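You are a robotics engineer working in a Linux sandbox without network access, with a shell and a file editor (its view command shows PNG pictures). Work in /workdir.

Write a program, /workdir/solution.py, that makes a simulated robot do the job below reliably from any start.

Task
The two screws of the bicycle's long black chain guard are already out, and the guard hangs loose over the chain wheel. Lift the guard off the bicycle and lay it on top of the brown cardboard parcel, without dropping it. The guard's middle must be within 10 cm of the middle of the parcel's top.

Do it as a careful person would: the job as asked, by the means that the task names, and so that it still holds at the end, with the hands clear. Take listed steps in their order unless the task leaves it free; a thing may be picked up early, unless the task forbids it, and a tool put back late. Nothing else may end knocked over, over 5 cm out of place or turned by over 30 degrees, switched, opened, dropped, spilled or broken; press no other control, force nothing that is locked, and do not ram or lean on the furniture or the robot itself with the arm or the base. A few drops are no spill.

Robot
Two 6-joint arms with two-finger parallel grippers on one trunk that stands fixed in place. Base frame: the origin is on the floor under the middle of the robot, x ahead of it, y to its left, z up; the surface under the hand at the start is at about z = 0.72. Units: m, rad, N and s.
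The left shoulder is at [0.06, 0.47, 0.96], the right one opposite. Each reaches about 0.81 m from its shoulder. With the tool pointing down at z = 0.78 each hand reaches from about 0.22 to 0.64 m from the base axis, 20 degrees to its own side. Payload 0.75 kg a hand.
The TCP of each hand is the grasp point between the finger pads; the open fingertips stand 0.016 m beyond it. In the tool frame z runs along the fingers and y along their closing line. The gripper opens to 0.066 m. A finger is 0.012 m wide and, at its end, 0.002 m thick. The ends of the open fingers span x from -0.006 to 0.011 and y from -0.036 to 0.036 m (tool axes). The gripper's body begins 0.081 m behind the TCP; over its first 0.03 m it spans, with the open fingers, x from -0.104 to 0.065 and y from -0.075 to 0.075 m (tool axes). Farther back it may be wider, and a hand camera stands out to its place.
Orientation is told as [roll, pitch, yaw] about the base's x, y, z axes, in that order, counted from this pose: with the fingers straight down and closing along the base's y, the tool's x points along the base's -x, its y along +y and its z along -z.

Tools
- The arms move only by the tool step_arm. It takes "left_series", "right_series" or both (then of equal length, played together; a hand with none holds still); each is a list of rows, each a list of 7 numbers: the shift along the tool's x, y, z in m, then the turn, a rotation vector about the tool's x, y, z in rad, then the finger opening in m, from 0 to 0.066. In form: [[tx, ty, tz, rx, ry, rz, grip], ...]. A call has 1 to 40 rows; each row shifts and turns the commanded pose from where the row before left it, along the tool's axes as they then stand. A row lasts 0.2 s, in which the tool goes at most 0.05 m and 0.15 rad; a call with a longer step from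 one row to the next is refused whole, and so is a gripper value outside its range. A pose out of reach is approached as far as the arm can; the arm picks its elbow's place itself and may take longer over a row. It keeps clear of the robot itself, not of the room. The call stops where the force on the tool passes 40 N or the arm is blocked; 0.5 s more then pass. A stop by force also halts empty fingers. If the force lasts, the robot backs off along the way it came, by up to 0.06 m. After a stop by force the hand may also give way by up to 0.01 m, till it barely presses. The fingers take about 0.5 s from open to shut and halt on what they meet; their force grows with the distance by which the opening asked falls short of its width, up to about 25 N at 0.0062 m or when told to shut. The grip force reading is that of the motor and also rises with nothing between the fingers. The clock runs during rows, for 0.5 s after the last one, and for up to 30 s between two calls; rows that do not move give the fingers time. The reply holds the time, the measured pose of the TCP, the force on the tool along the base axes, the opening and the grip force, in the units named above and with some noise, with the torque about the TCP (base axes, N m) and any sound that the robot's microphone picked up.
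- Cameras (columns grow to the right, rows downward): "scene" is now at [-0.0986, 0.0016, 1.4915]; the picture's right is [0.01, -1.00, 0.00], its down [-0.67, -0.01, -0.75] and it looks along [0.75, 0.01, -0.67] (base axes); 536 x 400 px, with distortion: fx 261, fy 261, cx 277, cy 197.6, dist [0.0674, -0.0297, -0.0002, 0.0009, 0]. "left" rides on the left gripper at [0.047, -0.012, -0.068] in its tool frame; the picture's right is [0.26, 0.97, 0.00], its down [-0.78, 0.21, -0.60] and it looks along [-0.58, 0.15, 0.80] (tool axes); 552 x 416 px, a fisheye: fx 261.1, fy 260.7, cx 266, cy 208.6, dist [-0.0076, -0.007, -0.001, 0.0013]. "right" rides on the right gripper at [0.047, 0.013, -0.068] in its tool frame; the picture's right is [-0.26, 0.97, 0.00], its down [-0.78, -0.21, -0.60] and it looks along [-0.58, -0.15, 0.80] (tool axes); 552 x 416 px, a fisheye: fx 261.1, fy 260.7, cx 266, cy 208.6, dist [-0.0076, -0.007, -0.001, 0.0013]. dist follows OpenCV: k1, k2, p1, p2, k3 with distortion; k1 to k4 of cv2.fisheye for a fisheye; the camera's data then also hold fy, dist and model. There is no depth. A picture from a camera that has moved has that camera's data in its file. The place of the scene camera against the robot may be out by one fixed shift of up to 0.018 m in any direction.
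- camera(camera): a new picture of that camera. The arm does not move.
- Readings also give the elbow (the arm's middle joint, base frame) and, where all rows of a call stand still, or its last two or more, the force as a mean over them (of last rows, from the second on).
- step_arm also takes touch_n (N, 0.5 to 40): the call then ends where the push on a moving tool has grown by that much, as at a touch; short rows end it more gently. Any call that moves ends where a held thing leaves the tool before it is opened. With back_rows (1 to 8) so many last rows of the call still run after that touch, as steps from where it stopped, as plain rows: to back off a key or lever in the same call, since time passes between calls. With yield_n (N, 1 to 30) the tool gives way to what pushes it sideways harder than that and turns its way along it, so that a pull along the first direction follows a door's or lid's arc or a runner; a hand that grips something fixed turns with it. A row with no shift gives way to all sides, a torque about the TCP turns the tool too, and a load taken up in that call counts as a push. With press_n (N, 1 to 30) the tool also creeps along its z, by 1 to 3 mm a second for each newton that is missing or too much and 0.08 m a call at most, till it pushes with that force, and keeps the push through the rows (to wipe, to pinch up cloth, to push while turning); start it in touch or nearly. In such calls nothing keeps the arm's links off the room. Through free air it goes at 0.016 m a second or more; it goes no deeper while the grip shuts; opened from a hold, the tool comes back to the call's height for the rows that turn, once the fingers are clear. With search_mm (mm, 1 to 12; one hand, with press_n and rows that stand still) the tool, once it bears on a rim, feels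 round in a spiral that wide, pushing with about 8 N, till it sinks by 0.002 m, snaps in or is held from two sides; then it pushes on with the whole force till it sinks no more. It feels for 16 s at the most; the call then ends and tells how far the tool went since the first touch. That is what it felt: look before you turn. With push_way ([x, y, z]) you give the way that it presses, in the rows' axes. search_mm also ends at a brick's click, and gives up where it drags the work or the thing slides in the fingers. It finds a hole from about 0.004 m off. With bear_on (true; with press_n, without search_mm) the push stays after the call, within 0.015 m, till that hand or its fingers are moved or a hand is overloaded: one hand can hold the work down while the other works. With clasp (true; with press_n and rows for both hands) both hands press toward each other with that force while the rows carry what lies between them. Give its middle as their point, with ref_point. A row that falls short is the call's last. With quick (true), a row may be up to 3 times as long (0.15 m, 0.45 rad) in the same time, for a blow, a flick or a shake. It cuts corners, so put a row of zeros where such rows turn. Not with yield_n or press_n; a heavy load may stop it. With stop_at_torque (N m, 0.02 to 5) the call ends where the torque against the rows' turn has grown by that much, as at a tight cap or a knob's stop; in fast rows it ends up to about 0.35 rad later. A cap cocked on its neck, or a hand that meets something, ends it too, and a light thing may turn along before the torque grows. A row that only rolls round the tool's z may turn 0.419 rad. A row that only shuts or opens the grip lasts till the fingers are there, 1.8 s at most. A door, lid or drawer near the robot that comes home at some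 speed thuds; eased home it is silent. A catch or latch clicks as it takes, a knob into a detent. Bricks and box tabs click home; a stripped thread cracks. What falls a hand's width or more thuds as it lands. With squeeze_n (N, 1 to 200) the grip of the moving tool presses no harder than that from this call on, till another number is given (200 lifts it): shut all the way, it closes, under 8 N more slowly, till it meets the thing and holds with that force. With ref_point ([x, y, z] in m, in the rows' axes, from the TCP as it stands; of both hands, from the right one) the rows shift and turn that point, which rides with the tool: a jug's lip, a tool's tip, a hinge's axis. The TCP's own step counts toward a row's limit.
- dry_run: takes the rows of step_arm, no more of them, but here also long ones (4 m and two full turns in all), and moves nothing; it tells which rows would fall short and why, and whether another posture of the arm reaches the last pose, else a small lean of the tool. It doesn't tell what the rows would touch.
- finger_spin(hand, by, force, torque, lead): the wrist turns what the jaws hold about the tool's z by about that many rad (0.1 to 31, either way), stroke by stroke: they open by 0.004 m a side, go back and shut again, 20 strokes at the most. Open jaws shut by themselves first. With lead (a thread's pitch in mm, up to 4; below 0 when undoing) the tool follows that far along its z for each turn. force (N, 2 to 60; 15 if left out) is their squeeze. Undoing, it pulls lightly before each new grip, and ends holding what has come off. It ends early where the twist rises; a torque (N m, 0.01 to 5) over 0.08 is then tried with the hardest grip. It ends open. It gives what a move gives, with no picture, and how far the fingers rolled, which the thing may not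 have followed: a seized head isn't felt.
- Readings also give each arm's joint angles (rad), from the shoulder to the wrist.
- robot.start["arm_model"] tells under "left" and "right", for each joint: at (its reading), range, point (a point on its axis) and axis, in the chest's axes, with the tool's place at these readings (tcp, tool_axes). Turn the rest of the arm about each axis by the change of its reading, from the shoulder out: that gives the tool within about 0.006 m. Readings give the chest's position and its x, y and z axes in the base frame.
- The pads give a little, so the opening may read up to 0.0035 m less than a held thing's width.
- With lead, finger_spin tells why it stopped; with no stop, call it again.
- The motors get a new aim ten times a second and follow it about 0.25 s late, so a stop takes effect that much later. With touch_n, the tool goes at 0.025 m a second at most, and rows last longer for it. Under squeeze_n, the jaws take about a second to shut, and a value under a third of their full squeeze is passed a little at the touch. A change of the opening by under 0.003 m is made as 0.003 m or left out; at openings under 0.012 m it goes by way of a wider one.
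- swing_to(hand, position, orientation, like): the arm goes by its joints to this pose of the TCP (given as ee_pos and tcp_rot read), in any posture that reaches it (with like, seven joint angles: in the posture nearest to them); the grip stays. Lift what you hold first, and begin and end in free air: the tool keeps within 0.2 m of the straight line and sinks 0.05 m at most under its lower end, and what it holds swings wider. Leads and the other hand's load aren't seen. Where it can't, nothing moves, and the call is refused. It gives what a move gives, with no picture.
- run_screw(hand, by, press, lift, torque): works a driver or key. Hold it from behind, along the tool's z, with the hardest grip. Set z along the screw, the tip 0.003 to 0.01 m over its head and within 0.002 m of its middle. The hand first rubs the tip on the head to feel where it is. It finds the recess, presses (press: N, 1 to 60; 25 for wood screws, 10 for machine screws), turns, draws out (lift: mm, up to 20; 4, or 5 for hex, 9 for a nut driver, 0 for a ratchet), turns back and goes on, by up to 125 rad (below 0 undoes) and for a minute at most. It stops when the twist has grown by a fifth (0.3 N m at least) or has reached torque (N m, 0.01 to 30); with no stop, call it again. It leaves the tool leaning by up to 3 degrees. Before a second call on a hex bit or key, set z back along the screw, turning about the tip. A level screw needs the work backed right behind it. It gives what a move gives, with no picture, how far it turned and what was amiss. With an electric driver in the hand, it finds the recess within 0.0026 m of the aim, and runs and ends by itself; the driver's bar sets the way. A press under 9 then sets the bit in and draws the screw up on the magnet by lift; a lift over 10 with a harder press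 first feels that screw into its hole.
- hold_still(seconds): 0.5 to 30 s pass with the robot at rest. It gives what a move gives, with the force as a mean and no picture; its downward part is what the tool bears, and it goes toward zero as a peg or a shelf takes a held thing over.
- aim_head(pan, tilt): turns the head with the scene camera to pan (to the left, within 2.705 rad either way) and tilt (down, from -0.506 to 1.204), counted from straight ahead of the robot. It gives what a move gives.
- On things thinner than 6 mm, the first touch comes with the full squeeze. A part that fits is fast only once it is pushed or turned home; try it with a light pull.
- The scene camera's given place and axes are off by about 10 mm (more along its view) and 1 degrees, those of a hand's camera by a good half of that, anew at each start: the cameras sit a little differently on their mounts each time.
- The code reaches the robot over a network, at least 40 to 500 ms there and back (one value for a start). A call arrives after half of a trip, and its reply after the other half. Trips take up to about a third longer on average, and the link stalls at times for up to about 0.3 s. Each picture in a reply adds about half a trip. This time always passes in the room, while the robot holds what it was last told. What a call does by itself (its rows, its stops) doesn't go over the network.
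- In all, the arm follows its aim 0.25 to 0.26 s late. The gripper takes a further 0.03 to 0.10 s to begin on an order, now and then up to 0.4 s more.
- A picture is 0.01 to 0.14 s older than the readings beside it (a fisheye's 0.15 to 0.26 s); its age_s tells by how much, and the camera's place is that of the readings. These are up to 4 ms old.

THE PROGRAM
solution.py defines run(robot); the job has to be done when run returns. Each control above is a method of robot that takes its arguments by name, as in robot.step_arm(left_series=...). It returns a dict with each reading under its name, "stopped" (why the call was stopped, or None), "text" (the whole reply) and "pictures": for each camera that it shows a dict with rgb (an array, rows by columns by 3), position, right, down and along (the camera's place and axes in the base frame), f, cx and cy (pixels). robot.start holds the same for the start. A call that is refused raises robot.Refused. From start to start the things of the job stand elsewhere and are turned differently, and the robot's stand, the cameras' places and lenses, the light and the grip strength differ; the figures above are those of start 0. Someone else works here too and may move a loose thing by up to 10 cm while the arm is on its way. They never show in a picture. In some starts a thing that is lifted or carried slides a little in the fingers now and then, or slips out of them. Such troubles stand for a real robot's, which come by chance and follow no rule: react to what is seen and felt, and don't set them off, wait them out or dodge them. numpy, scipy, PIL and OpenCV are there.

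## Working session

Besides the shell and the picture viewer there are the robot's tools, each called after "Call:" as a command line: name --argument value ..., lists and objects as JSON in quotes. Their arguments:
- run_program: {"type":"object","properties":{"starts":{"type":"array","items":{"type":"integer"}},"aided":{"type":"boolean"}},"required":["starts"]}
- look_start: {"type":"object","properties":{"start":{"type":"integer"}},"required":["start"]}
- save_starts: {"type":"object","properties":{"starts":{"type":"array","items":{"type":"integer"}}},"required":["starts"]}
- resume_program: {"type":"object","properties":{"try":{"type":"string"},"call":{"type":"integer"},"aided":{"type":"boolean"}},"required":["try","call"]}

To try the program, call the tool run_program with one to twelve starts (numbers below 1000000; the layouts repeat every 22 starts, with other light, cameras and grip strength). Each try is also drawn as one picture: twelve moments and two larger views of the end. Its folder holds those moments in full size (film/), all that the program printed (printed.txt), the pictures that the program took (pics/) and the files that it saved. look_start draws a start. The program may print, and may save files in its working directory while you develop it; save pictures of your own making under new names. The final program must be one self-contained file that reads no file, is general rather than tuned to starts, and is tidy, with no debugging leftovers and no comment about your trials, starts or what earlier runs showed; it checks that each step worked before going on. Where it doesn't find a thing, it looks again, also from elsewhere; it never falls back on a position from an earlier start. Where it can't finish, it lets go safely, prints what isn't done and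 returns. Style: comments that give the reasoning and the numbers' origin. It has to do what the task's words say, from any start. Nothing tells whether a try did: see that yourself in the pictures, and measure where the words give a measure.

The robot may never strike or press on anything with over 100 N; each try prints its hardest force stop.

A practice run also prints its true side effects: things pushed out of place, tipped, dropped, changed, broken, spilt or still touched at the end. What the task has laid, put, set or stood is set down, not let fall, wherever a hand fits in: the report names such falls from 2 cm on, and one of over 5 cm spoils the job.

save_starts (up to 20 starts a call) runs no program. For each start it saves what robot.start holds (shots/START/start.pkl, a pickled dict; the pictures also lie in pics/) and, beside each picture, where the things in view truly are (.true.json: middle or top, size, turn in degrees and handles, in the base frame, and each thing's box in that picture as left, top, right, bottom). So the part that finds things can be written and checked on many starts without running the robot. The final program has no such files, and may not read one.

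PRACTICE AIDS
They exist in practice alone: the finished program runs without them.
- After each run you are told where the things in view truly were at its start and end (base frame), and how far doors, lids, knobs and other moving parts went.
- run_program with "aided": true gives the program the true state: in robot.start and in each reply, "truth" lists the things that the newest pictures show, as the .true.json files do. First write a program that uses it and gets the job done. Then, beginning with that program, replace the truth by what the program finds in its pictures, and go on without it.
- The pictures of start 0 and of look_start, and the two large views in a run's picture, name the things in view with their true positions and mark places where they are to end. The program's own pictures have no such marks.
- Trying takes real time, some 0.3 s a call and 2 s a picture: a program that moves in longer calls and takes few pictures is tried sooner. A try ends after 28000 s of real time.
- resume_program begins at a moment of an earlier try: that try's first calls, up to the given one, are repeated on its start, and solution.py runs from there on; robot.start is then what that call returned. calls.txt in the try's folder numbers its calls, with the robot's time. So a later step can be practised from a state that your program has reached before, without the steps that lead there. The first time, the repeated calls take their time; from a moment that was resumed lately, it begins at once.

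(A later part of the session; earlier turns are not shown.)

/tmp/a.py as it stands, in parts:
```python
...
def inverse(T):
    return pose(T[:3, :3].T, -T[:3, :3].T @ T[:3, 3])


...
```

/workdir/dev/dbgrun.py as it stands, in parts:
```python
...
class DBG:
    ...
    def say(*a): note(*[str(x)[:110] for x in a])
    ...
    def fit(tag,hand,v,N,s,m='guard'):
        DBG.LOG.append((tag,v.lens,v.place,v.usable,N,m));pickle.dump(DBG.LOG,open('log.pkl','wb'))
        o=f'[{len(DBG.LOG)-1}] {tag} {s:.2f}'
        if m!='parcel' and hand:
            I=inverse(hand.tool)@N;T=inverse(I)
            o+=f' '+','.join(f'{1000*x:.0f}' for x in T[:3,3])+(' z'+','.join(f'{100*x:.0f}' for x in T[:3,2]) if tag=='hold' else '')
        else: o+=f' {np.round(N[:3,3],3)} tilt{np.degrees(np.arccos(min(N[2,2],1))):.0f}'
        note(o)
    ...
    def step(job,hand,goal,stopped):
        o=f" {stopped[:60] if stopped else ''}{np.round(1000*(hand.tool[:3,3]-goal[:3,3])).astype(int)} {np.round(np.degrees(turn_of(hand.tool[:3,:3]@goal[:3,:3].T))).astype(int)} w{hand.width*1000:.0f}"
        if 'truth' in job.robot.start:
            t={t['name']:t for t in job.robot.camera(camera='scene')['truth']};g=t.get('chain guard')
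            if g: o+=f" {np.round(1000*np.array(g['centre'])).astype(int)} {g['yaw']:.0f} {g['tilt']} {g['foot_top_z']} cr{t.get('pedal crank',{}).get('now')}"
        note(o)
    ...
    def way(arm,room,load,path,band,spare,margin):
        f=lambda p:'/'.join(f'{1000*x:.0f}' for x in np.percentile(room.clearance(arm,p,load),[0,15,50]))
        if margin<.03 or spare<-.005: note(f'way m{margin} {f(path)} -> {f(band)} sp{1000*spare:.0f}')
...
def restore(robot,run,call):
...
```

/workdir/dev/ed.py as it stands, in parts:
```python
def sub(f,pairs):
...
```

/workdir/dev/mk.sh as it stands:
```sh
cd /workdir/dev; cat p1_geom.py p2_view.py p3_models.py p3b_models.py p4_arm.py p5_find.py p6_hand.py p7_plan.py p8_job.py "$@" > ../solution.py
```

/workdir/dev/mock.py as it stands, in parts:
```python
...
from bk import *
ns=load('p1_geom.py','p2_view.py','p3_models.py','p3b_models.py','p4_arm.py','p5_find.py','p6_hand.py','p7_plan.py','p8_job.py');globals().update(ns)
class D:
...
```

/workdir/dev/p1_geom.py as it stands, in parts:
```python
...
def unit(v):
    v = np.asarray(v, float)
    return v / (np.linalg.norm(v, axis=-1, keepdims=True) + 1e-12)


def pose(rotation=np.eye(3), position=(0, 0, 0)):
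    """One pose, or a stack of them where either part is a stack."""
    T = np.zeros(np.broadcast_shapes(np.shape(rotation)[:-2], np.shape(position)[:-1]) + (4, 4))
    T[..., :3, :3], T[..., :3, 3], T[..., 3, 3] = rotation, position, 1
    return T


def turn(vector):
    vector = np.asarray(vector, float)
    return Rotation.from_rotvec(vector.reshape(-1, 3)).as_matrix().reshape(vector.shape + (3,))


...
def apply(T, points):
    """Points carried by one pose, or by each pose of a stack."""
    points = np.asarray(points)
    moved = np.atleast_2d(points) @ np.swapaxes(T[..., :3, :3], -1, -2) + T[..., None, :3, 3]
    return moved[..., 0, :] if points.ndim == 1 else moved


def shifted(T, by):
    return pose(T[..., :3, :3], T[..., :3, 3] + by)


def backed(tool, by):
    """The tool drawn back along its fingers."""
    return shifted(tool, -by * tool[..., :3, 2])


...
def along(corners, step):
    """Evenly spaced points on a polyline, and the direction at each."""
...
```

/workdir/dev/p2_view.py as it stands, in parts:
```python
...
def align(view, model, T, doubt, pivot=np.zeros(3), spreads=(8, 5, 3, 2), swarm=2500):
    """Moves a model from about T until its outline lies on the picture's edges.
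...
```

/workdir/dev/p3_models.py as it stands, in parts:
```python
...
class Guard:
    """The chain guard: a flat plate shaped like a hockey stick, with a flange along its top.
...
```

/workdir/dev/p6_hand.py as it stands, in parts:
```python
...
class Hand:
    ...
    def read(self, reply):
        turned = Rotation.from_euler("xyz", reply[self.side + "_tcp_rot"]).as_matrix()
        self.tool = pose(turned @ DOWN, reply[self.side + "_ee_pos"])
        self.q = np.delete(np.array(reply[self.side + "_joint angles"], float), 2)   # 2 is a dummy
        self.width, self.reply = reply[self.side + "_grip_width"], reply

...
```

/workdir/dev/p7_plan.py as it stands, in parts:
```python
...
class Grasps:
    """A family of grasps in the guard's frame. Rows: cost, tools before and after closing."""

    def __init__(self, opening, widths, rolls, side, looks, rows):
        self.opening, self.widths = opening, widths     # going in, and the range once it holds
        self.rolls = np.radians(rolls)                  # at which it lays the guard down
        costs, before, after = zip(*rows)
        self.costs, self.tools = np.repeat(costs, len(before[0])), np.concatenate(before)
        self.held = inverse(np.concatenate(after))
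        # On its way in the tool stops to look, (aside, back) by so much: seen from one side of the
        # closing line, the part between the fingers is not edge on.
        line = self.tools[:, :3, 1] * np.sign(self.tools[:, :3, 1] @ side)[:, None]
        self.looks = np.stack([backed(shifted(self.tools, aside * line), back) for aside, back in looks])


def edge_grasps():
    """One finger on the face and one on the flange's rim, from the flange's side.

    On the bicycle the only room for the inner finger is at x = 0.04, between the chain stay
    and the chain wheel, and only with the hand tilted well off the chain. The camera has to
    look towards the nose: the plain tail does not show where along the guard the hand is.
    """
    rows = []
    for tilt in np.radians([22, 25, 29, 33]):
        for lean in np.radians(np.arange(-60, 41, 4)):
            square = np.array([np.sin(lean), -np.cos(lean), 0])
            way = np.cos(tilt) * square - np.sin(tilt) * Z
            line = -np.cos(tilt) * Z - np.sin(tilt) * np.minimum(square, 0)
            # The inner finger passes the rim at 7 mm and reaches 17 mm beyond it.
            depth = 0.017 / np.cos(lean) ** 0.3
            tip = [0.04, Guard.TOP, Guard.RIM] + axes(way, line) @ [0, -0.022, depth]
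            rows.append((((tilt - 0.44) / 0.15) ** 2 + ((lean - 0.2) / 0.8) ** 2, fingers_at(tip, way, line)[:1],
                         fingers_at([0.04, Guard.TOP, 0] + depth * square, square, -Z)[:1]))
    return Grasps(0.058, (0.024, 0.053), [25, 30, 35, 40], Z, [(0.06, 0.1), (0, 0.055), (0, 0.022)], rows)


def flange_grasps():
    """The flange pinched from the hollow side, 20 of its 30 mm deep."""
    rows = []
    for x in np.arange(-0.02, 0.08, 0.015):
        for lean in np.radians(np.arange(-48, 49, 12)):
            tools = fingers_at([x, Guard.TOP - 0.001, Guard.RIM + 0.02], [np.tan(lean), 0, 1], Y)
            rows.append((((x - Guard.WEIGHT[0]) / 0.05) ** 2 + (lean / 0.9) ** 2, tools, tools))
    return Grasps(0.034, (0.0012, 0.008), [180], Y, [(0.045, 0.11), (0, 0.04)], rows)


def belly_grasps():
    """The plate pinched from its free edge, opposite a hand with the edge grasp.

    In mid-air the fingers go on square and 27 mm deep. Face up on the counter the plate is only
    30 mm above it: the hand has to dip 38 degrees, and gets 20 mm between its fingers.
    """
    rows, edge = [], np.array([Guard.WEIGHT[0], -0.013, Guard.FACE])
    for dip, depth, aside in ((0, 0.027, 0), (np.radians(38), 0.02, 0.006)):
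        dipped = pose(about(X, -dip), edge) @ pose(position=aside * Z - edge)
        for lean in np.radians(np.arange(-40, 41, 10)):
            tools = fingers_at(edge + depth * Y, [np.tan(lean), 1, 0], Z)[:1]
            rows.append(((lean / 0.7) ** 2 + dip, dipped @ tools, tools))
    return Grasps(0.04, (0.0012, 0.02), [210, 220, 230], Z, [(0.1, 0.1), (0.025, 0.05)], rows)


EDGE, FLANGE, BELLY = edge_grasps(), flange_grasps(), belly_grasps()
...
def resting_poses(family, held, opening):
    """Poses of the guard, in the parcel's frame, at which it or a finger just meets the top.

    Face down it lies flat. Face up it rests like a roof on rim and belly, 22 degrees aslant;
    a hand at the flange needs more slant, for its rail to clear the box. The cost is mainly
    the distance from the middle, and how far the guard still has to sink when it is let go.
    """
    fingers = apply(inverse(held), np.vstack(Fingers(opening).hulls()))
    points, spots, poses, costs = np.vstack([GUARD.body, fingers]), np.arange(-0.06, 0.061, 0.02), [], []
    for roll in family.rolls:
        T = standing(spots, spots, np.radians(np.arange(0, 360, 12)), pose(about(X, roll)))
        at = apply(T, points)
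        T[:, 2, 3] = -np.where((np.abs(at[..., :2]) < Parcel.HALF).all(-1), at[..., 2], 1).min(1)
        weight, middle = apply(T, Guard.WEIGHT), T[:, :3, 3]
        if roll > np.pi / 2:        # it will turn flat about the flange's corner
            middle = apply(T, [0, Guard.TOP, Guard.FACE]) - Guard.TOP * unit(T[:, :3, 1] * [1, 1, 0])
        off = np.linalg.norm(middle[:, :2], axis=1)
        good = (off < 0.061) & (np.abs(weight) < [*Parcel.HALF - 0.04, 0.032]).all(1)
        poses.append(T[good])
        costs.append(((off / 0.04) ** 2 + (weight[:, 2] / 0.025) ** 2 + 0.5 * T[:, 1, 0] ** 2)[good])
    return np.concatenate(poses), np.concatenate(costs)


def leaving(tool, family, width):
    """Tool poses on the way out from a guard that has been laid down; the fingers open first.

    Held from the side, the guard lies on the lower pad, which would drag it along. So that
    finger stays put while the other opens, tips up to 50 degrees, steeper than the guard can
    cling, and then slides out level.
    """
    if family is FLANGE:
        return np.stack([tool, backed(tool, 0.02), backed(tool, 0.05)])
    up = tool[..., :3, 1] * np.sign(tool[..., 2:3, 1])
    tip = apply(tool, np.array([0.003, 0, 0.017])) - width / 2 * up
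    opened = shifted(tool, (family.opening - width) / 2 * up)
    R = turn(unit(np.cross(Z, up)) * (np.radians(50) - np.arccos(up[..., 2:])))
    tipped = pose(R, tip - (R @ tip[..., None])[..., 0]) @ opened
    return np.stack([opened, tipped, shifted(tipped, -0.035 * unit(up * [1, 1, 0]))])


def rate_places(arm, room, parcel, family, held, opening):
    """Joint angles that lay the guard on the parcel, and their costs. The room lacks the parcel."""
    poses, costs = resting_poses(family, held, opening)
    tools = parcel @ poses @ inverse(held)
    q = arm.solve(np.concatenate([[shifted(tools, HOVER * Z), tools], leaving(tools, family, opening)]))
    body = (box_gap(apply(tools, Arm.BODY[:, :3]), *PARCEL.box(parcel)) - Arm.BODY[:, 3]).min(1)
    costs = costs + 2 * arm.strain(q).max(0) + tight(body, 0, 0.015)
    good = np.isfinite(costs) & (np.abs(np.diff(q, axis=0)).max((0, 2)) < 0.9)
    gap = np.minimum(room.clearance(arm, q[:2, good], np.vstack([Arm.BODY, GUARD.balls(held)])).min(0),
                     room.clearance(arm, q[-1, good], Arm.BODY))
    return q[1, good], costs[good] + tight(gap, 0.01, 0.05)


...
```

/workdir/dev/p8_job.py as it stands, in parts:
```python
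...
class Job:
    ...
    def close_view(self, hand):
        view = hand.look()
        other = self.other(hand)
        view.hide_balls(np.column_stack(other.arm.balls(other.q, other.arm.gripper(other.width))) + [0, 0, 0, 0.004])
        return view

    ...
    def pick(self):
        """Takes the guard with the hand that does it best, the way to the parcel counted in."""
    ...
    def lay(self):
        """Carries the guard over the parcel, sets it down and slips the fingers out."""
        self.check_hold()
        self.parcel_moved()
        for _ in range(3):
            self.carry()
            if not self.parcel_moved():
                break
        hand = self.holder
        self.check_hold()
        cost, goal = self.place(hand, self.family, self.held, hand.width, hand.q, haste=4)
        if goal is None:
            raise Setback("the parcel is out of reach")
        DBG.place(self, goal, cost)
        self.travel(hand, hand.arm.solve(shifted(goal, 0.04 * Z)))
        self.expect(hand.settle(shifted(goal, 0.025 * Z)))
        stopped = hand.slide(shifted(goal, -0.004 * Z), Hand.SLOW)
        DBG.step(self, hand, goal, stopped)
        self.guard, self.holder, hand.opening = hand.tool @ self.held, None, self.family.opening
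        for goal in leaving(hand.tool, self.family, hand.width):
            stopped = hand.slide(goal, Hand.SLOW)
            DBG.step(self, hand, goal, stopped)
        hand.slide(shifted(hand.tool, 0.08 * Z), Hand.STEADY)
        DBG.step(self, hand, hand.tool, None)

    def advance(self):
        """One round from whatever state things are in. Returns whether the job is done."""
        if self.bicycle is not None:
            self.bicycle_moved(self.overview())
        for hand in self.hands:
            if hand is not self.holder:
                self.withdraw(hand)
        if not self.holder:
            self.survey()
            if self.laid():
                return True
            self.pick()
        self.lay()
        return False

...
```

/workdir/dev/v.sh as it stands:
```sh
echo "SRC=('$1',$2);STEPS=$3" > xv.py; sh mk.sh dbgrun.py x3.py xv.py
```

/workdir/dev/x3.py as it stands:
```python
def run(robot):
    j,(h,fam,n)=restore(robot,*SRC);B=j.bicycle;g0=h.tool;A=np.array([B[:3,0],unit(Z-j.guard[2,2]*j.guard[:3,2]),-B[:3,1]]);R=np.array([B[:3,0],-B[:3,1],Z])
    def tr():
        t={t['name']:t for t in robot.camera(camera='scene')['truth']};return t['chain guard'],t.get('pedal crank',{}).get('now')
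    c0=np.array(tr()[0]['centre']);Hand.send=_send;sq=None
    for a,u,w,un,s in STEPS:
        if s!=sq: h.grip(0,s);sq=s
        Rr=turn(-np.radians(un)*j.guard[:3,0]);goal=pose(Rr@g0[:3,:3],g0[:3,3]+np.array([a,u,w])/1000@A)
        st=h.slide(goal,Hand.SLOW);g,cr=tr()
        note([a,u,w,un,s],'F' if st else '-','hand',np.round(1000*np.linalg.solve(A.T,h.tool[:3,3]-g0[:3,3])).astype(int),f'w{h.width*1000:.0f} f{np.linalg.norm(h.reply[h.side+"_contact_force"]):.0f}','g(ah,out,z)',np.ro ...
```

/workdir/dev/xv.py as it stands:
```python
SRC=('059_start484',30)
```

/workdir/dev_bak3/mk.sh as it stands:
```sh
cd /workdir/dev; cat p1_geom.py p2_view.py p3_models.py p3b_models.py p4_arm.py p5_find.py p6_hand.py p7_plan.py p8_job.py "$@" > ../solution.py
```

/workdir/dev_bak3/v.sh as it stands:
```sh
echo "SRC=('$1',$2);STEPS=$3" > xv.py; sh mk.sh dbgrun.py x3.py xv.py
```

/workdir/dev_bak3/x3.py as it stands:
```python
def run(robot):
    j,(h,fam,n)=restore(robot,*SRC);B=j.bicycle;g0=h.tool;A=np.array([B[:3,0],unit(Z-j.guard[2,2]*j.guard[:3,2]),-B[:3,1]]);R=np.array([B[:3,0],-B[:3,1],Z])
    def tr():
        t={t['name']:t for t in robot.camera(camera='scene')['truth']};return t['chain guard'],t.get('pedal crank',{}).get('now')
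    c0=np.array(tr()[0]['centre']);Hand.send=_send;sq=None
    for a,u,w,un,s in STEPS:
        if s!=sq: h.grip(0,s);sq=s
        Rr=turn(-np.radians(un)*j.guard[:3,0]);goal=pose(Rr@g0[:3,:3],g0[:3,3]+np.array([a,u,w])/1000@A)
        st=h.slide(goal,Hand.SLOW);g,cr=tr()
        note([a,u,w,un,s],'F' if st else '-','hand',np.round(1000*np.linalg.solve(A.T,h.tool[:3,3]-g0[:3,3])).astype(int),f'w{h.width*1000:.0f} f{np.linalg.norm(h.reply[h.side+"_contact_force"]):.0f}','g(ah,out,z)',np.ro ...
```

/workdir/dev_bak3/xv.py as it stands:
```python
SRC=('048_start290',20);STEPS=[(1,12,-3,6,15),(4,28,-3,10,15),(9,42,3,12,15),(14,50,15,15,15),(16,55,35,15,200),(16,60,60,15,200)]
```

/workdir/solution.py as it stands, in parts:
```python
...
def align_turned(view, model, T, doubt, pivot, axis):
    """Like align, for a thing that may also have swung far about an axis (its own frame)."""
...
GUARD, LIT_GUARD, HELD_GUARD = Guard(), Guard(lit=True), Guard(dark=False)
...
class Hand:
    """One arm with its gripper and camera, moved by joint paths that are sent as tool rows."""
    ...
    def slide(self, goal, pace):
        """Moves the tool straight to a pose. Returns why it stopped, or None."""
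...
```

View /workdir/pics/a.jpg

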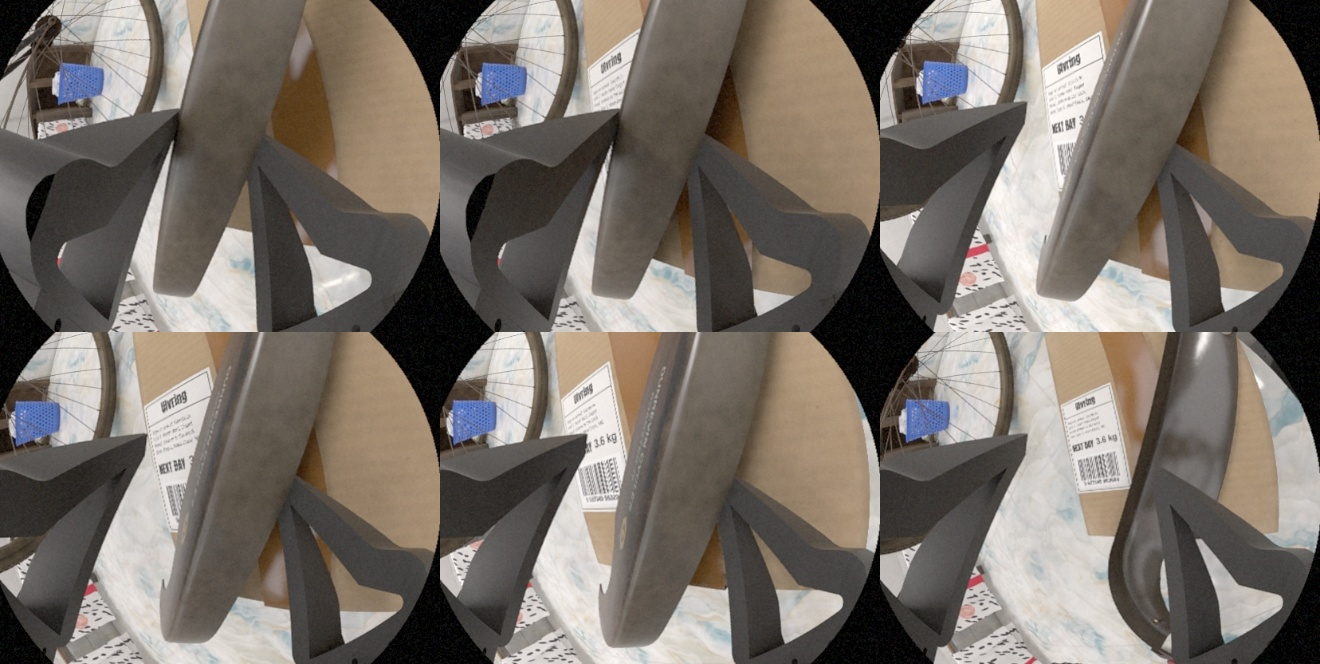

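```bash
cd /workdir/dev; cat > x4.py <<'E'
def run(robot):
    j,_=restore(robot,*SRC);h=j.holder
    def lv(tool, family, width):
        if tool.ndim>2: return _lv(tool,family,width)
        up = tool[..., :3, 1] * np.sign(tool[..., 2:3, 1])
        tip = apply(tool, np.array([0.003, 0, 0.017])) - width / 2 * up
        opened = shifted(tool, (family.opening - width) / 2 * up);o=[opened]
        for a in (50,55,60,65,70,75):
            R = turn(unit(np.cross(Z, up)) * (np.radians(a) - np.arccos(up[..., 2:])))
            tipped = pose(R, tip - (R @ tip[..., None])[..., 0]) @ opened
            o+=[tipped,shifted(tipped, -0.012 * unit(up * [1, 1, 0])),tipped]
        return o+[shifted(tipped, -0.035 * unit(up * [1, 1, 0]))]
    global leaving
    _lv=leaving;leaving=lv
    j.lay()
E
sh mk.sh dbgrun.py x4.py xv.py
```

```text
(no output)
```

Call:
resume_program --try "runs/059_start484" --call 30 --aided true

```text
start 484: the program ran to its end; ended at 121 s after 50 calls; force stops 0; side effects: none; picture: runs/061_start484/film.png
truly, at the start (base frame, m): chain guard middle [0.605, 0.323, 1.022], turned -92.0 degrees; parcel middle [0.441, -0.056, 0.795], turned 61.0 degrees; rear guard bracket middle [0.599, 0.437, 1.11], turned to 0.0 degrees (shut 0.0, open 0.0); right pedal middle [0.512, 0.332, 0.942], turned to 0.0 degrees (shut 0.0, open 360.0); front wheel middle [0.622, -0.421, 1.063], turned to -0.6 degrees (shut 0.0, open 360.0); rear sprocket middle [0.615, 0.697, 1.112], turned to -2.3 degrees (shut 0.0, open 360.0); rear brake stirrup middle [0.659, 0.342, 1.053], slid to -0.0 (shut 0.0, open 0.004); rear wheel middle [0.662, 0.697, 1.112], turned to 0.0 degrees (shut 0.0, open 360.0); flat screwdriver middle [0.406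, -0.474, 0.731], turned -30.0 degrees
truly, at the end (base frame, m): chain guard middle [0.453, -0.072, 0.866], turned 24.0 degrees; parcel middle [0.441, -0.056, 0.795], turned 61.0 degrees; front guard bracket middle [0.608, 0.1, 1.087], turned to 0.0 degrees (shut 0.0, open 0.0); pedal crank middle [0.649, 0.197, 1.058], turned to -1.6 degrees (shut 0.0, open 360.0); right pedal middle [0.512, 0.33, 0.941], turned to 0.0 degrees (shut 0.0, open 360.0); front wheel middle [0.622, -0.421, 1.063], turned to -0.6 degrees (shut 0.0, open 360.0); spray bottle trigger middle [0.48, -0.733, 0.945], turned to -0.0 degrees (shut 0.0, open 20.0); long brake rod middle [0.639, 0.015, 1.269], slid to -0.0 (shut -0.001, open 0.005); rear brake stirrup middle [0.659, 0.342, 1.053], slid to -0.0 (shut 0.0, open 0.004); flat screwdriver middle [0.406, -0.474, 0.731], turned -30.0 degrees; left pedal middle [0.811, 0.064, 1.176], turned to 0.0 degrees (shut 0.0, open 360.0)
truly, parts that move: rear guard bracket turns from 0 (shut) to 0 (open) degrees: 0 at the start, 0 to 0 on the way, -0 at the end; right pedal turns from 0 (shut) to 360 (open) degrees: 0 at the start, 0 to 0 on the way, 0 at the end; front wheel turns from 0 (shut) to 360 (open) degrees: -0.6 at the start, -0.6 to -0.6 on the way, -0.6 at the end; rear sprocket turns from 0 (shut) to 360 (open) degrees: -2.3 at the start, -3.9 to -2.3 on the way, -3.9 at the end; rear brake stirrup slides from 0 (shut) to 4 (open) mm: -0 at the start, -0 to -0 on the way, -0 at the end; rear wheel turns from 0 (shut) to 360 (open) degrees: 0 at the start, 0 to 0 on the way, 0 at the end; pedal crank turns from 0 (shut) to 360 (open) degrees: -1.6 at the start, -1.6 to -1.6 on the way, -1.6 at the end; front guard bracket turns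 from 0 (shut) to 0 (open) degrees: 0 at the start, 0 to 0 on the way, 0 at the end
```

```bash
cd /workdir/runs/061_start484; tail -23 dbg.txt | sed 's/  */ /g'
```

```text
place c1.5 at[0 0 1] roll40 yaw-36
 [ 1 -1 -1] [0 0 0] w30 [450 -55 873] 27 40 [0.822, 0.924] cr-1.6
 [-1 1 0] [0 0 0] w58 [450 -54 868] 27 43 [0.8, 0.937] cr-1.6
 [-1 0 -1] [0 0 0] w58 [450 -57 868] 28 44 [0.798, 0.939] cr-1.6
 [-1 -1 -6] [0 0 0] w58 [448 -49 867] 30 39 [0.801, 0.934] cr-1.6
 [2 3 6] [0 0 0] w58 [450 -51 870] 25 49 [0.795, 0.945] cr-1.6
 [ 0 -1 0] [0 0 0] w58 [451 -60 869] 28 44 [0.798, 0.939] cr-1.6
 [ 0 -2 -8] [1 0 0] w58 [448 -52 867] 30 38 [0.802, 0.932] cr-1.6
 [0 1 7] [-1 0 0] w58 [449 -54 870] 27 50 [0.794, 0.946] cr-1.6
 [0 0 2] [0 0 0] w58 [451 -59 869] 28 46 [0.797, 0.942] cr-1.6
 [ 0 -1 -6] [1 1 0] w58 [448 -55 867] 29 39 [0.801, 0.933] cr-1.6
 [2 1 9] [ 0 -1 0] w58 [453 -72 866] 24 21 [0.83, 0.901] cr-1.6
 [ 0 -1 2] [0 0 0] w58 [453 -72 866] 24 21 [0.83, 0.901] cr-1.6
 [-1 -1 -4] [0 0 0] w58 [453 -72 866] 24 21 [0.83, 0.901] cr-1.6
 [0 2 4] [0 0 0] w58 [453 -72 866] 24 21 [0.83, 0.901] cr-1.6
 out of reach[-1 4 6] [-5 -2 0] w58 [453 -72 866] 24 21 [0.83, 0.901] cr-1.6
 [ 1 -1 1] [0 0 0] w58 [453 -72 866] 24 21 [0.83, 0.901] cr-1.6
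 out of reach[-4 10 1] [0 0 0] w58 [453 -72 866] 24 21 [0.83, 0.901] cr-1.6
 out of reach[-5 12 3] [-4 -2 0] w58 [453 -72 866] 24 21 [0.83, 0.901] cr-1.6
 out of reach[0 1 3] [-4 -2 0] w58 [453 -72 866] 24 21 [0.83, 0.901] cr-1.6
 out of reach[-5 12 3] [-4 -2 0] w58 [453 -72 866] 24 21 [0.83, 0.901] cr-1.6
 [-1 0 -6] [0 1 0] w58 [453 -72 866] 24 21 [0.83, 0.901] cr-1.6
 [0 0 0] [0 0 0] w58 [453 -72 866] 24 21 [0.83, 0.901] cr-1.6
```

```bash
cd /workdir/dev; python3 - <<'E'
from ed import sub
sub('p7_plan.py',[(('def leaving(tool','def rate_places'),'''def leaving(tool, family, width):
    """Three tool poses on the way out from a guard that has been laid down: open, half, clear.

    Held from the side, the guard lies on the lower pad, whose rubber would drag it along. So
    that finger stays put while the other opens, tips up steeper than the guard can cling, and
    then slides out level. The rim puts half the weight on the pad and clings up to about 55
    degrees; the belly puts only a third on it, but lies deeper in.
    """
    if family is FLANGE:
        return np.stack([tool, backed(tool, 0.02), backed(tool, 0.05)])
    steep, out = (np.radians(63), 0.024) if family is EDGE else (np.radians(50), 0.035)
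    up = tool[..., :3, 1] * np.sign(tool[..., 2:3, 1])
    tip = apply(tool, np.array([0.003, 0, 0.017])) - width / 2 * up
    opened = shifted(tool, (family.release - width) / 2 * up)
    R = turn(unit(np.cross(Z, up)) * (steep - np.arccos(up[..., 2:])))
    tipped = pose(R, tip - (R @ tip[..., None])[..., 0]) @ opened
    return np.stack([opened, tipped, shifted(tipped, -out * unit(up * [1, 1, 0]))])


'''),
('''    def __init__(self, opening, widths, rolls, side, looks, rows):
        self.opening, self.widths = opening, widths     # going in, and the range once it holds
''','''    def __init__(self, openings, widths, rolls, side, looks, rows):
        self.opening, self.release = openings           # going in and going out
        self.widths = widths                            # the fingers' range once they hold
'''),
('Grasps(0.058,','Grasps((0.058, 0.066),'),('Grasps(0.034,','Grasps((0.034, 0.034),'),('Grasps(0.04,','Grasps((0.04, 0.04),')])
E
cat ed.py; grep -n "def rate_places" p7_plan.py
```

```text
def sub(f,pairs):
    s=open(f).read()
    for a,b in pairs:
        if isinstance(a,tuple):
            i=s.index(a[0]);j=s.index(a[1],i) if a[1] else len(s);s=s[:i]+b+s[j:]
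        else:
            assert a in s,(f,a);s=s.replace(a,b)
    open(f,'w').write(s)
150:def rate_places(arm, room, parcel, family, held, opening):
```

```bash
cd /workdir/dev; python3 - <<'E'
from ed import sub
sub('p8_job.py',[(("        self.guard, self.holder, hand.opening = hand.tool @ self.held, None, self.family.opening\n","    def advance"),'''        self.let_go(hand)

    def let_go(self, hand):
        """Slips the fingers out; the hand rises only when the guard has stayed behind."""
        self.guard, self.holder, hand.opening = hand.tool @ self.held, None, self.family.release
        opened, *way = leaving(hand.tool, self.family, hand.width)
        hand.slide(opened, Hand.SLOW)
        for _ in range(4):
            for goal in way:
                stopped = hand.slide(goal, Hand.SLOW)
                DBG.step(self, hand, goal, stopped)
            view = self.close_view(hand)
            seen, support = align_turned(view, HELD_GUARD, self.guard, [0.012] * 3 + [0.15, 0.08, 0.08],
                                         inverse(self.held)[:3, 3], X)
            pads = apply(hand.tool, list(product([0.003], [-hand.width / 2, hand.width / 2], [-0.01, 0, 0.01])))
            DBG.fit('left', hand, view, seen, support)
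            DBG.say('gap', round(cKDTree(apply(seen, GUARD.sheet[:, 0])).query(pads)[0].min(), 3))
            if support < 0.6 or cKDTree(apply(seen, GUARD.sheet[:, 0])).query(pads)[0].min() > 0.009:
                break
        hand.slide(shifted(hand.tool, 0.08 * Z), Hand.STEADY)
        DBG.step(self, hand, hand.tool, None)

''')])
E
cat > x4.py <<'E'
def run(robot):
    j,_=restore(robot,*SRC);j.lay()
E
echo "SRC=('059_start484',30)" > xv.py; sh mk.sh dbgrun.py x4.py xv.py; sed -i 's/np.radians(63), 0.024/np.radians(48), 0.024/' ../solution.py
```

```text
(no output)
```

Call:
resume_program --try "runs/059_start484" --call 30 --aided true

```text
start 484: the program ran to its end; ended at 121 s after 35 calls; force stops 0; side effects: none; picture: runs/062_start484/film.png
truly, at the start (base frame, m): chain guard middle [0.605, 0.323, 1.022], turned -92.0 degrees; parcel middle [0.441, -0.056, 0.795], turned 61.0 degrees; rear guard bracket middle [0.599, 0.437, 1.11], turned to 0.0 degrees (shut 0.0, open 0.0); right pedal middle [0.512, 0.332, 0.942], turned to 0.0 degrees (shut 0.0, open 360.0); front wheel middle [0.622, -0.421, 1.063], turned to -0.6 degrees (shut 0.0, open 360.0); rear sprocket middle [0.615, 0.697, 1.112], turned to -2.3 degrees (shut 0.0, open 360.0); rear brake stirrup middle [0.659, 0.342, 1.053], slid to -0.0 (shut 0.0, open 0.004); rear wheel middle [0.662, 0.697, 1.112], turned to 0.0 degrees (shut 0.0, open 360.0); flat screwdriver middle [0.406, -0.474, 0.731], turned -30.0 degrees
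truly, at the end (base frame, m): chain guard middle [0.413, 0.017, 0.885], turned 30.0 degrees; parcel middle [0.441, -0.056, 0.795], turned 61.0 degrees; front guard bracket middle [0.608, 0.1, 1.087], turned to 0.0 degrees (shut 0.0, open 0.0); pedal crank middle [0.649, 0.197, 1.058], turned to -1.6 degrees (shut 0.0, open 360.0); long brake rod middle [0.639, 0.015, 1.269], slid to -0.0 (shut -0.001, open 0.005); right pedal middle [0.512, 0.33, 0.941], turned to 0.0 degrees (shut 0.0, open 360.0); front wheel middle [0.622, -0.421, 1.063], turned to -0.6 degrees (shut 0.0, open 360.0); rear brake stirrup middle [0.659, 0.342, 1.053], slid to -0.0 (shut 0.0, open 0.004); left pedal middle [0.811, 0.064, 1.176], turned to 0.0 degrees (shut 0.0, open 360.0); flat screwdriver middle [0.406, -0.474, 0.731], turned -30.0 degrees
truly, parts that move: rear guard bracket turns from 0 (shut) to 0 (open) degrees: 0 at the start, 0 to 0 on the way, -0 at the end; right pedal turns from 0 (shut) to 360 (open) degrees: 0 at the start, 0 to 0 on the way, 0 at the end; front wheel turns from 0 (shut) to 360 (open) degrees: -0.6 at the start, -0.6 to -0.6 on the way, -0.6 at the end; rear sprocket turns from 0 (shut) to 360 (open) degrees: -2.3 at the start, -3.9 to -2.3 on the way, -3.9 at the end; rear brake stirrup slides from 0 (shut) to 4 (open) mm: -0 at the start, -0 to -0 on the way, -0 at the end; rear wheel turns from 0 (shut) to 360 (open) degrees: 0 at the start, 0 to 0 on the way, 0 at the end; pedal crank turns from 0 (shut) to 360 (open) degrees: -1.6 at the start, -1.6 to -1.6 on the way, -1.6 at the end; front guard bracket turns from 0 (shut) to 0 (open) degrees: 0 at the start, 0 to 0 on the way, 0 at the end
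```

```bash
cd /workdir/runs/062_start484; tail -n +8 dbg.txt | sed 's/  */ /g'; cd /workdir/dev; sh mk.sh dbgrun.py x4.py xv.py
```

```text
place c1.5 at[0 0 1] roll40 yaw-36
 [ 1 0 -1] [ 0 -1 0] w30 [450 -55 872] 27 40 [0.819, 0.925] cr-1.6
 [-1 0 1] [0 0 0] w66 [451 -57 869] 28 44 [0.798, 0.94] cr-1.6
 [-1 -2 -6] [0 0 0] w66 [444 -38 867] 31 39 [0.801, 0.933] cr-1.6
[4] left 0.73 31,65,20
gap 0.004
 [1 2 4] [0 0 0] w66 [451 -53 869] 27 47 [0.796, 0.943] cr-1.6
 [-1 -3 -5] [0 0 0] w66 [445 -39 867] 31 39 [0.801, 0.933] cr-1.6
[5] left 0.84 34,65,20
gap 0.004
 [1 3 5] [0 0 0] w66 [450 -52 869] 27 47 [0.796, 0.943] cr-1.6
 [-1 -1 -5] [0 0 0] w66 [444 -38 867] 32 39 [0.801, 0.934] cr-1.6
[6] left 0.70 25,112,-32
gap 0.051
 [0 0 0] [0 0 0] w66 [413 17 885] 30 180 [0.87, 0.901] cr-1.6
```

Call:
resume_program --try "runs/059_start484" --call 30 --aided true

```text
start 484: the program ran to its end; ended at 106 s after 22 calls; force stops 0; side effects: none; picture: runs/063_start484/film.png
truly, at the start (base frame, m): chain guard middle [0.605, 0.323, 1.022], turned -92.0 degrees; parcel middle [0.441, -0.056, 0.795], turned 61.0 degrees; rear guard bracket middle [0.599, 0.437, 1.11], turned to 0.0 degrees (shut 0.0, open 0.0); right pedal middle [0.512, 0.332, 0.942], turned to 0.0 degrees (shut 0.0, open 360.0); front wheel middle [0.622, -0.421, 1.063], turned to -0.6 degrees (shut 0.0, open 360.0); rear sprocket middle [0.615, 0.697, 1.112], turned to -2.3 degrees (shut 0.0, open 360.0); rear brake stirrup middle [0.659, 0.342, 1.053], slid to -0.0 (shut 0.0, open 0.004); rear wheel middle [0.662, 0.697, 1.112], turned to 0.0 degrees (shut 0.0, open 360.0); flat screwdriver middle [0.406, -0.474, 0.731], turned -30.0 degrees
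truly, at the end (base frame, m): chain guard middle [0.455, -0.076, 0.866], turned 37.0 degrees; parcel middle [0.441, -0.056, 0.795], turned 61.0 degrees; front guard bracket middle [0.608, 0.1, 1.087], turned to 0.0 degrees (shut 0.0, open 0.0); pedal crank middle [0.649, 0.197, 1.058], turned to -1.6 degrees (shut 0.0, open 360.0); long brake rod middle [0.639, 0.015, 1.269], slid to -0.0 (shut -0.001, open 0.005); right pedal middle [0.512, 0.33, 0.941], turned to 0.0 degrees (shut 0.0, open 360.0); front wheel middle [0.622, -0.421, 1.063], turned to -0.6 degrees (shut 0.0, open 360.0); rear brake stirrup middle [0.659, 0.342, 1.053], slid to -0.0 (shut 0.0, open 0.004); left pedal middle [0.811, 0.064, 1.176], turned to 0.0 degrees (shut 0.0, open 360.0); flat screwdriver middle [0.406, -0.474, 0.731], turned -30.0 degrees
truly, parts that move: rear guard bracket turns from 0 (shut) to 0 (open) degrees: 0 at the start, 0 to 0 on the way, -0 at the end; right pedal turns from 0 (shut) to 360 (open) degrees: 0 at the start, 0 to 0 on the way, 0 at the end; front wheel turns from 0 (shut) to 360 (open) degrees: -0.6 at the start, -0.6 to -0.6 on the way, -0.6 at the end; rear sprocket turns from 0 (shut) to 360 (open) degrees: -2.3 at the start, -3.9 to -2.3 on the way, -3.9 at the end; rear brake stirrup slides from 0 (shut) to 4 (open) mm: -0 at the start, -0 to -0 on the way, -0 at the end; rear wheel turns from 0 (shut) to 360 (open) degrees: 0 at the start, 0 to 0 on the way, 0 at the end; pedal crank turns from 0 (shut) to 360 (open) degrees: -1.6 at the start, -1.6 to -1.6 on the way, -1.6 at the end; front guard bracket turns from 0 (shut) to 0 (open) degrees: 0 at the start, 0 to 0 on the way, 0 at the end
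```

```bash
cd /workdir/runs/063_start484; tail -n +3 dbg.txt | sed 's/  */ /g'
```

```text
[1] parcel 1.00 [ 0.443 -0.056 0.87 ] tilt0
cost 2.8
place c2.8 at[0 0 1] roll40 yaw-24
[2] parcel 1.00 [ 0.442 -0.056 0.87 ] tilt0
[3] hold 0.90 46,56,1 z-12,-99,-3
place c2.9 at[0 0 1] roll40 yaw-24
 [ 1 0 -1] [0 0 0] w30 [449 -54 874] 39 40 [0.824, 0.923] cr-1.6
 [ 0 -3 5] [-1 0 0] w66 [455 -76 866] 37 21 [0.831, 0.901] cr-1.6
 [-2 0 -3] [0 0 0] w66 [455 -76 866] 37 21 [0.831, 0.901] cr-1.6
[4] left 0.96 47,79,22
gap 0.038
 [0 0 0] [0 0 0] w66 [455 -76 866] 37 21 [0.831, 0.901] cr-1.6
```

```bash
cd /workdir/dev; python3 - <<'E'
from ed import sub
sub('p8_job.py',[(('''            seen, support = align_turned(view, HELD_GUARD, self.guard, [0.012] * 3 + [0.15''','''            pads = apply'''),'''            seen, support = align(view, HELD_GUARD, shifted(self.guard, way[1][:3, 3] - way[0][:3, 3]),
                                  [0.006] * 3 + [0.1, 0.06, 0.06], inverse(self.held)[:3, 3])
''')])
sub('p7_plan.py',[('''        weight, middle = apply(T, Guard.WEIGHT), T[:, :3, 3]
        if roll > np.pi / 2:        # it will turn flat about the flange's corner
            middle = apply(T, [0, Guard.TOP, Guard.FACE]) - Guard.TOP * unit(T[:, :3, 1] * [1, 1, 0])
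''','''        # Let go, it turns flat about the flange's corner or, face up, slides 2 cm off the finger.
        corner, by = ([0, Guard.TOP, Guard.FACE], Guard.TOP) if roll > np.pi / 2 else ([0, 0, 0], 0.02)
        weight, middle = apply(T, Guard.WEIGHT), apply(T, corner) - by * unit(T[:, :3, 1] * [1, 1, 0])
''')])
E
sed -i 's/if s!=sq: h.grip(0,s);sq=s/if s!=sq: h.grip(0 if s else .056,s or 200);sq=s/' x3.py
sh v.sh 058_start465 24 "[(0,0,0,0,0),(3,32,-2,0,0),(3,32,-2,0,0),(0,0,0,0,0),(0,0,0,0,0),(0,0,0,0,5),(3,16,-2,0,5),(3,32,-2,0,5),(3,32,-2,0,5),(11,44,2,0,15),(15,57,8,0,15)]"
```

```text
(no output)
```

Call:
resume_program --try "runs/058_start465" --call 24 --aided true

```text
start 465: the program ran to its end; ended at 69 s after 26 calls; force stops 0; side effects: none; picture: runs/064_start465/film.png
truly, at the start (base frame, m): chain guard middle [0.705, 0.223, 1.022], turned -92.0 degrees; parcel middle [0.534, -0.097, 0.795], turned 102.0 degrees; stand catch middle [0.68, 0.631, 1.092], turned to -0.0 degrees (shut 0.0, open 90.0); rear guard bracket middle [0.699, 0.337, 1.11], turned to 0.0 degrees (shut 0.0, open 0.0); front wheel middle [0.722, -0.521, 1.063], turned to -0.6 degrees (shut 0.0, open 360.0); rear sprocket middle [0.715, 0.597, 1.112], turned to -2.3 degrees (shut 0.0, open 360.0); right pedal middle [0.612, 0.232, 0.942], turned to 0.0 degrees (shut 0.0, open 360.0)
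truly, at the end (base frame, m): chain guard middle [0.702, 0.21, 1.004], turned -91.0 degrees; parcel middle [0.534, -0.097, 0.795], turned 102.0 degrees; rear brake stirrup middle [0.759, 0.242, 1.053], slid to -0.0 (shut 0.0, open 0.004); pedal crank middle [0.748, 0.097, 1.058], turned to -1.9 degrees (shut 0.0, open 360.0); rear guard bracket middle [0.699, 0.337, 1.11], turned to -0.0 degrees (shut 0.0, open 0.0); right pedal middle [0.612, 0.23, 0.939], turned to 0.0 degrees (shut 0.0, open 360.0); long brake rod middle [0.738, -0.085, 1.269], slid to -0.0 (shut -0.001, open 0.005); left pedal middle [0.91, -0.036, 1.177], turned to 0.0 degrees (shut 0.0, open 360.0); bicycle middle [0.761, 0.324, 1.34], turned -90.0 degrees; rear sprocket middle [0.714, 0.597, 1.112], turned to -4.6 degrees (shut 0.0, open 360.0); rear wheel middle [0.761, 0.597, 1.112], turned to 0.0 degrees (shut 0.0, open 360.0); front wheel middle [0.721, -0.521, 1.062], turned to -0.6 degrees (shut 0.0, open 360.0); stand catch middle [0.68, 0.631, 1.092], turned to -0.0 degrees (shut 0.0, open 90.0)
truly, parts that move: stand catch turns from 0 (shut) to 90 (open) degrees: -0 at the start, -0 to -0 on the way, -0 at the end; rear guard bracket turns from 0 (shut) to 0 (open) degrees: 0 at the start, 0 to 0 on the way, -0 at the end; front wheel turns from 0 (shut) to 360 (open) degrees: -0.6 at the start, -0.6 to -0.6 on the way, -0.6 at the end; rear sprocket turns from 0 (shut) to 360 (open) degrees: -2.3 at the start, -4.6 to -2.3 on the way, -4.6 at the end; right pedal turns from 0 (shut) to 360 (open) degrees: 0 at the start, 0 to 0 on the way, 0 at the end; rear brake stirrup slides from 0 (shut) to 4 (open) mm: -0 at the start, -0 to -0 on the way, -0 at the end; rear wheel turns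 from 0 (shut) to 360 (open) degrees: 0 at the start, 0 to 0 on the way, 0 at the end; pedal crank turns from 0 (shut) to 360 (open) degrees: -1 at the start, -1.9 to -1 on the way, -1.9 at the end
```

```bash
cd /workdir/runs/064_start465; cat dbg.txt | sed 's/  */ /g'
```

```text
[0, 0, 0, 0, 0] - hand [1 2 0] w55 f4 g(ah,out,z) [0 0 0] -92.0 106 [0.865, 1.178] -1.0
[3, 32, -2, 0, 0] - hand [ 3 23 -1] w55 f9 g(ah,out,z) [0 0 0] -92.0 106 [0.865, 1.178] -1.0
[3, 32, -2, 0, 0] - hand [ 4 31 -2] w55 f26 g(ah,out,z) [0 0 0] -92.0 106 [0.865, 1.178] -1.0
[0, 0, 0, 0, 0] - hand [-1 8 0] w55 f6 g(ah,out,z) [ 0 0 -1] -92.0 106 [0.865, 1.178] -1.4
[0, 0, 0, 0, 0] - hand [-2 3 -1] w55 f10 g(ah,out,z) [ 0 0 -1] -92.0 106 [0.865, 1.178] -1.4
#6 grip
[0, 0, 0, 0, 5] - hand [1 0 1] w46 f23 g(ah,out,z) [ 0 -1 0] -92.0 106 [0.865, 1.178] -1.6
[3, 16, -2, 0, 5] - hand [5 6 1] w44 f15 g(ah,out,z) [ 0 -1 0] -92.0 106 [0.865, 1.178] -1.7
[3, 32, -2, 0, 5] - hand [ 9 16 2] w41 f14 g(ah,out,z) [ 0 -1 0] -92.0 106 [0.866, 1.178] -1.8
[3, 32, -2, 0, 5] - hand [10 19 2] w41 f33 g(ah,out,z) [ 0 -1 0] -92.0 106 [0.866, 1.178] -1.8
#11 grip
[11, 44, 2, 0, 15] - hand [10 21 3] w38 f14 g(ah,out,z) [ 0 -1 0] -92.0 106 [0.866, 1.179] -1.9
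[15, 57, 8, 0, 15] F hand [ 7 55 1] w0 f4 g(ah,out,z) [ 13 3 -18] -91.0 99 [0.809, 1.199] -1.9
```

```bash
cd /workdir/dev; sh v.sh 058_start465 24 "[(0,0,0,0,15),(0,0,-6,0,15),(0,0,-10,0,15),(1,12,-10,0,15),(2,22,-10,0,15),(3,32,-10,0,15),(3,32,-6,0,15),(11,44,0,0,200),(15,57,8,0,200),(16,68,14,0,200),(16,68,35,0,200)]"
```

```text
(no output)
```

Call:
resume_program --try "runs/058_start465" --call 24 --aided true

```text
start 465: the program ran to its end; ended at 100 s after 35 calls; force stops 12, the hardest at 40 N; side effects: chain guard is still touched; picture: runs/065_start465/film.png
truly, at the start (base frame, m): chain guard middle [0.705, 0.223, 1.022], turned -92.0 degrees; parcel middle [0.534, -0.097, 0.795], turned 102.0 degrees; stand catch middle [0.68, 0.631, 1.092], turned to -0.0 degrees (shut 0.0, open 90.0); rear guard bracket middle [0.699, 0.337, 1.11], turned to 0.0 degrees (shut 0.0, open 0.0); front wheel middle [0.722, -0.521, 1.063], turned to -0.6 degrees (shut 0.0, open 360.0); rear sprocket middle [0.715, 0.597, 1.112], turned to -2.3 degrees (shut 0.0, open 360.0); right pedal middle [0.612, 0.232, 0.942], turned to 0.0 degrees (shut 0.0, open 360.0)
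truly, at the end (base frame, m): chain guard middle [0.679, 0.219, 1.064], turned -90.0 degrees; parcel middle [0.534, -0.097, 0.795], turned 102.0 degrees; pedal crank middle [0.749, 0.097, 1.058], turned to -16.3 degrees (shut 0.0, open 360.0); front guard bracket middle [0.708, 0.0, 1.087], turned to 0.0 degrees (shut 0.0, open 0.0); right pedal middle [0.612, 0.196, 0.91], turned to 0.0 degrees (shut 0.0, open 360.0); long brake rod middle [0.739, -0.085, 1.269], slid to -0.0 (shut -0.001, open 0.005); left pedal middle [0.911, -0.002, 1.206], turned to 0.0 degrees (shut 0.0, open 360.0); bicycle middle [0.762, 0.324, 1.339], turned -90.0 degrees; rear sprocket middle [0.715, 0.597, 1.112], turned to -39.2 degrees (shut 0.0, open 360.0); front wheel middle [0.721, -0.521, 1.062], turned to -0.6 degrees (shut 0.0, open 360.0); rear wheel middle [0.762, 0.597, 1.112], turned to 9.4 degrees (shut 0.0, open 360.0)
truly, parts that move: stand catch turns from 0 (shut) to 90 (open) degrees: -0 at the start, -0 to -0 on the way, -0 at the end; rear guard bracket turns from 0 (shut) to 0 (open) degrees: 0 at the start, 0 to 0 on the way, 0 at the end; front wheel turns from 0 (shut) to 360 (open) degrees: -0.6 at the start, -0.6 to -0.6 on the way, -0.6 at the end; rear sprocket turns from 0 (shut) to 360 (open) degrees: -2.3 at the start, -39.2 to -2.3 on the way, -39.2 at the end; right pedal turns from 0 (shut) to 360 (open) degrees: 0 at the start, 0 to 0 on the way, 0 at the end; pedal crank turns from 0 (shut) to 360 (open) degrees: -1 at the start, -16.3 to -1 on the way, -16.3 at the end; front guard bracket turns from 0 (shut) to 0 (open) degrees: 0 at the start, 0 to 0 on the way, 0 at the end; left pedal turns from 0 (shut) to 360 (open) degrees: 0 at the start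, 0 to 0 on the way, 0 at the end
```

```bash
cd /workdir/runs/065_start465; cat dbg.txt | sed 's/  */ /g'
```

```text
#0 grip
[0, 0, 0, 0, 15] - hand [1 0 1] w46 f18 g(ah,out,z) [0 0 0] -92.0 107 [0.865, 1.178] -1.4
[0, 0, -6, 0, 15] - hand [ 1 -1 -2] w46 f32 g(ah,out,z) [ 0 -1 0] -92.0 106 [0.866, 1.178] -1.9
[0, 0, -10, 0, 15] F hand [ 0 -2 -1] w45 f9 g(ah,out,z) [ 0 -1 0] -92.0 106 [0.865, 1.178] -2.7
[1, 12, -10, 0, 15] F hand [ 0 -2 -1] w45 f5 g(ah,out,z) [ 0 -1 0] -92.0 106 [0.865, 1.178] -2.9
[2, 22, -10, 0, 15] - hand [ 1 2 -2] w44 f28 g(ah,out,z) [ 0 -2 1] -92.0 106 [0.867, 1.179] -2.2
[3, 32, -10, 0, 15] - hand [ 4 10 -2] w44 f28 g(ah,out,z) [ 1 -1 7] -92.0 106 [0.879, 1.179] -2.2
[3, 32, -6, 0, 15] - hand [ 6 12 -3] w44 f11 g(ah,out,z) [ 1 -1 8] -91.0 105 [0.88, 1.179] -2.0
[11, 44, 0, 0, 200] - hand [ 6 12 -2] w44 f37 g(ah,out,z) [ 1 -1 8] -91.0 105 [0.881, 1.179] -1.9
[15, 57, 8, 0, 200] - hand [ 4 15 7] w37 f18 g(ah,out,z) [-1 -2 10] -94.0 116 [0.886, 1.178] -7.8
[16, 68, 14, 0, 200] - hand [ 4 18 10] w35 f29 g(ah,out,z) [-1 -3 14] -95.0 121 [0.896, 1.176] -11.3
[16, 68, 35, 0, 200] - hand [16 43 35] w33 f25 g(ah,out,z) [ 4 26 42] -90.0 127 [0.946, 1.181] -16.3
```

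```bash
cd /workdir/runs; cat > ../dev/jam.py <<'E'
import glob,re,sys
for d in sorted(glob.glob('/workdir/runs/*_start*')):
    if int(d.split('/')[-1][:3])<int(sys.argv[1]): continue
    try: L=open(d+'/dbg.txt').read().split('\n')
    except: continue
    d=d.split('/')[-1];pick=None
    for i,l in enumerate(L):
        if l.startswith('pick'): pick=l.split()[1:4]
        if ' see ' in l: see=l.split()[-1]
        if l.endswith('grip') and pick and pick[1]=='E':
            st=[]
            for m in L[i+1:]:
                if m.startswith('#') or 'SETB' in m: break
                r=re.search(r'\[ *(-?\d+) +(-?\d+) +(-?\d+)\] \[.*?\] w(\d+)',m)
                if r and not m.startswith('  !'): st.append(f'{r[3]}/w{r[4]}')
            n=int(pick[2]);print(d[:3],d[9:],'L',int(d[9:])%22,pick[0][0],'tilt',[22,25,29,33][n//26],'lean',-60+4*(n%26),see,' '.join(st[:6]))
E
python3 ../dev/jam.py 56
```

```text
057 399 L 3 l tilt 29 lean -60 34,63,15 -10/w40 -17/w39 -26/w36 -34/w32 -21/w32 0/w31
057 400 L 4 l tilt 25 lean 28 39,67,16 -9/w39 -11/w36 -4/w34 6/w30 3/w30 2/w30
057 403 L 7 l tilt 29 lean -56 34,62,13 -10/w40 -5/w36 -6/w35 5/w31 5/w31 1/w31
057 405 L 9 l tilt 33 lean -48 36,63,16 -9/w42 -13/w41 -14/w37 4/w31 3/w31 3/w31Traceback (most recent call last):
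  File "/workdir/runs/../dev/jam.py", line 16, in <module>
    n=int(pick[2]);print(d[:3],d[9:],'L',int(d[9:])%22,pick[0][0],'tilt',[22,25,29,33][n//26],'lean',-60+4*(n%26),see,' '.join(st[:6]))
                                                                         ~~~~~~~~~~~~~^^^^^^^
IndexError: list index out of range
```

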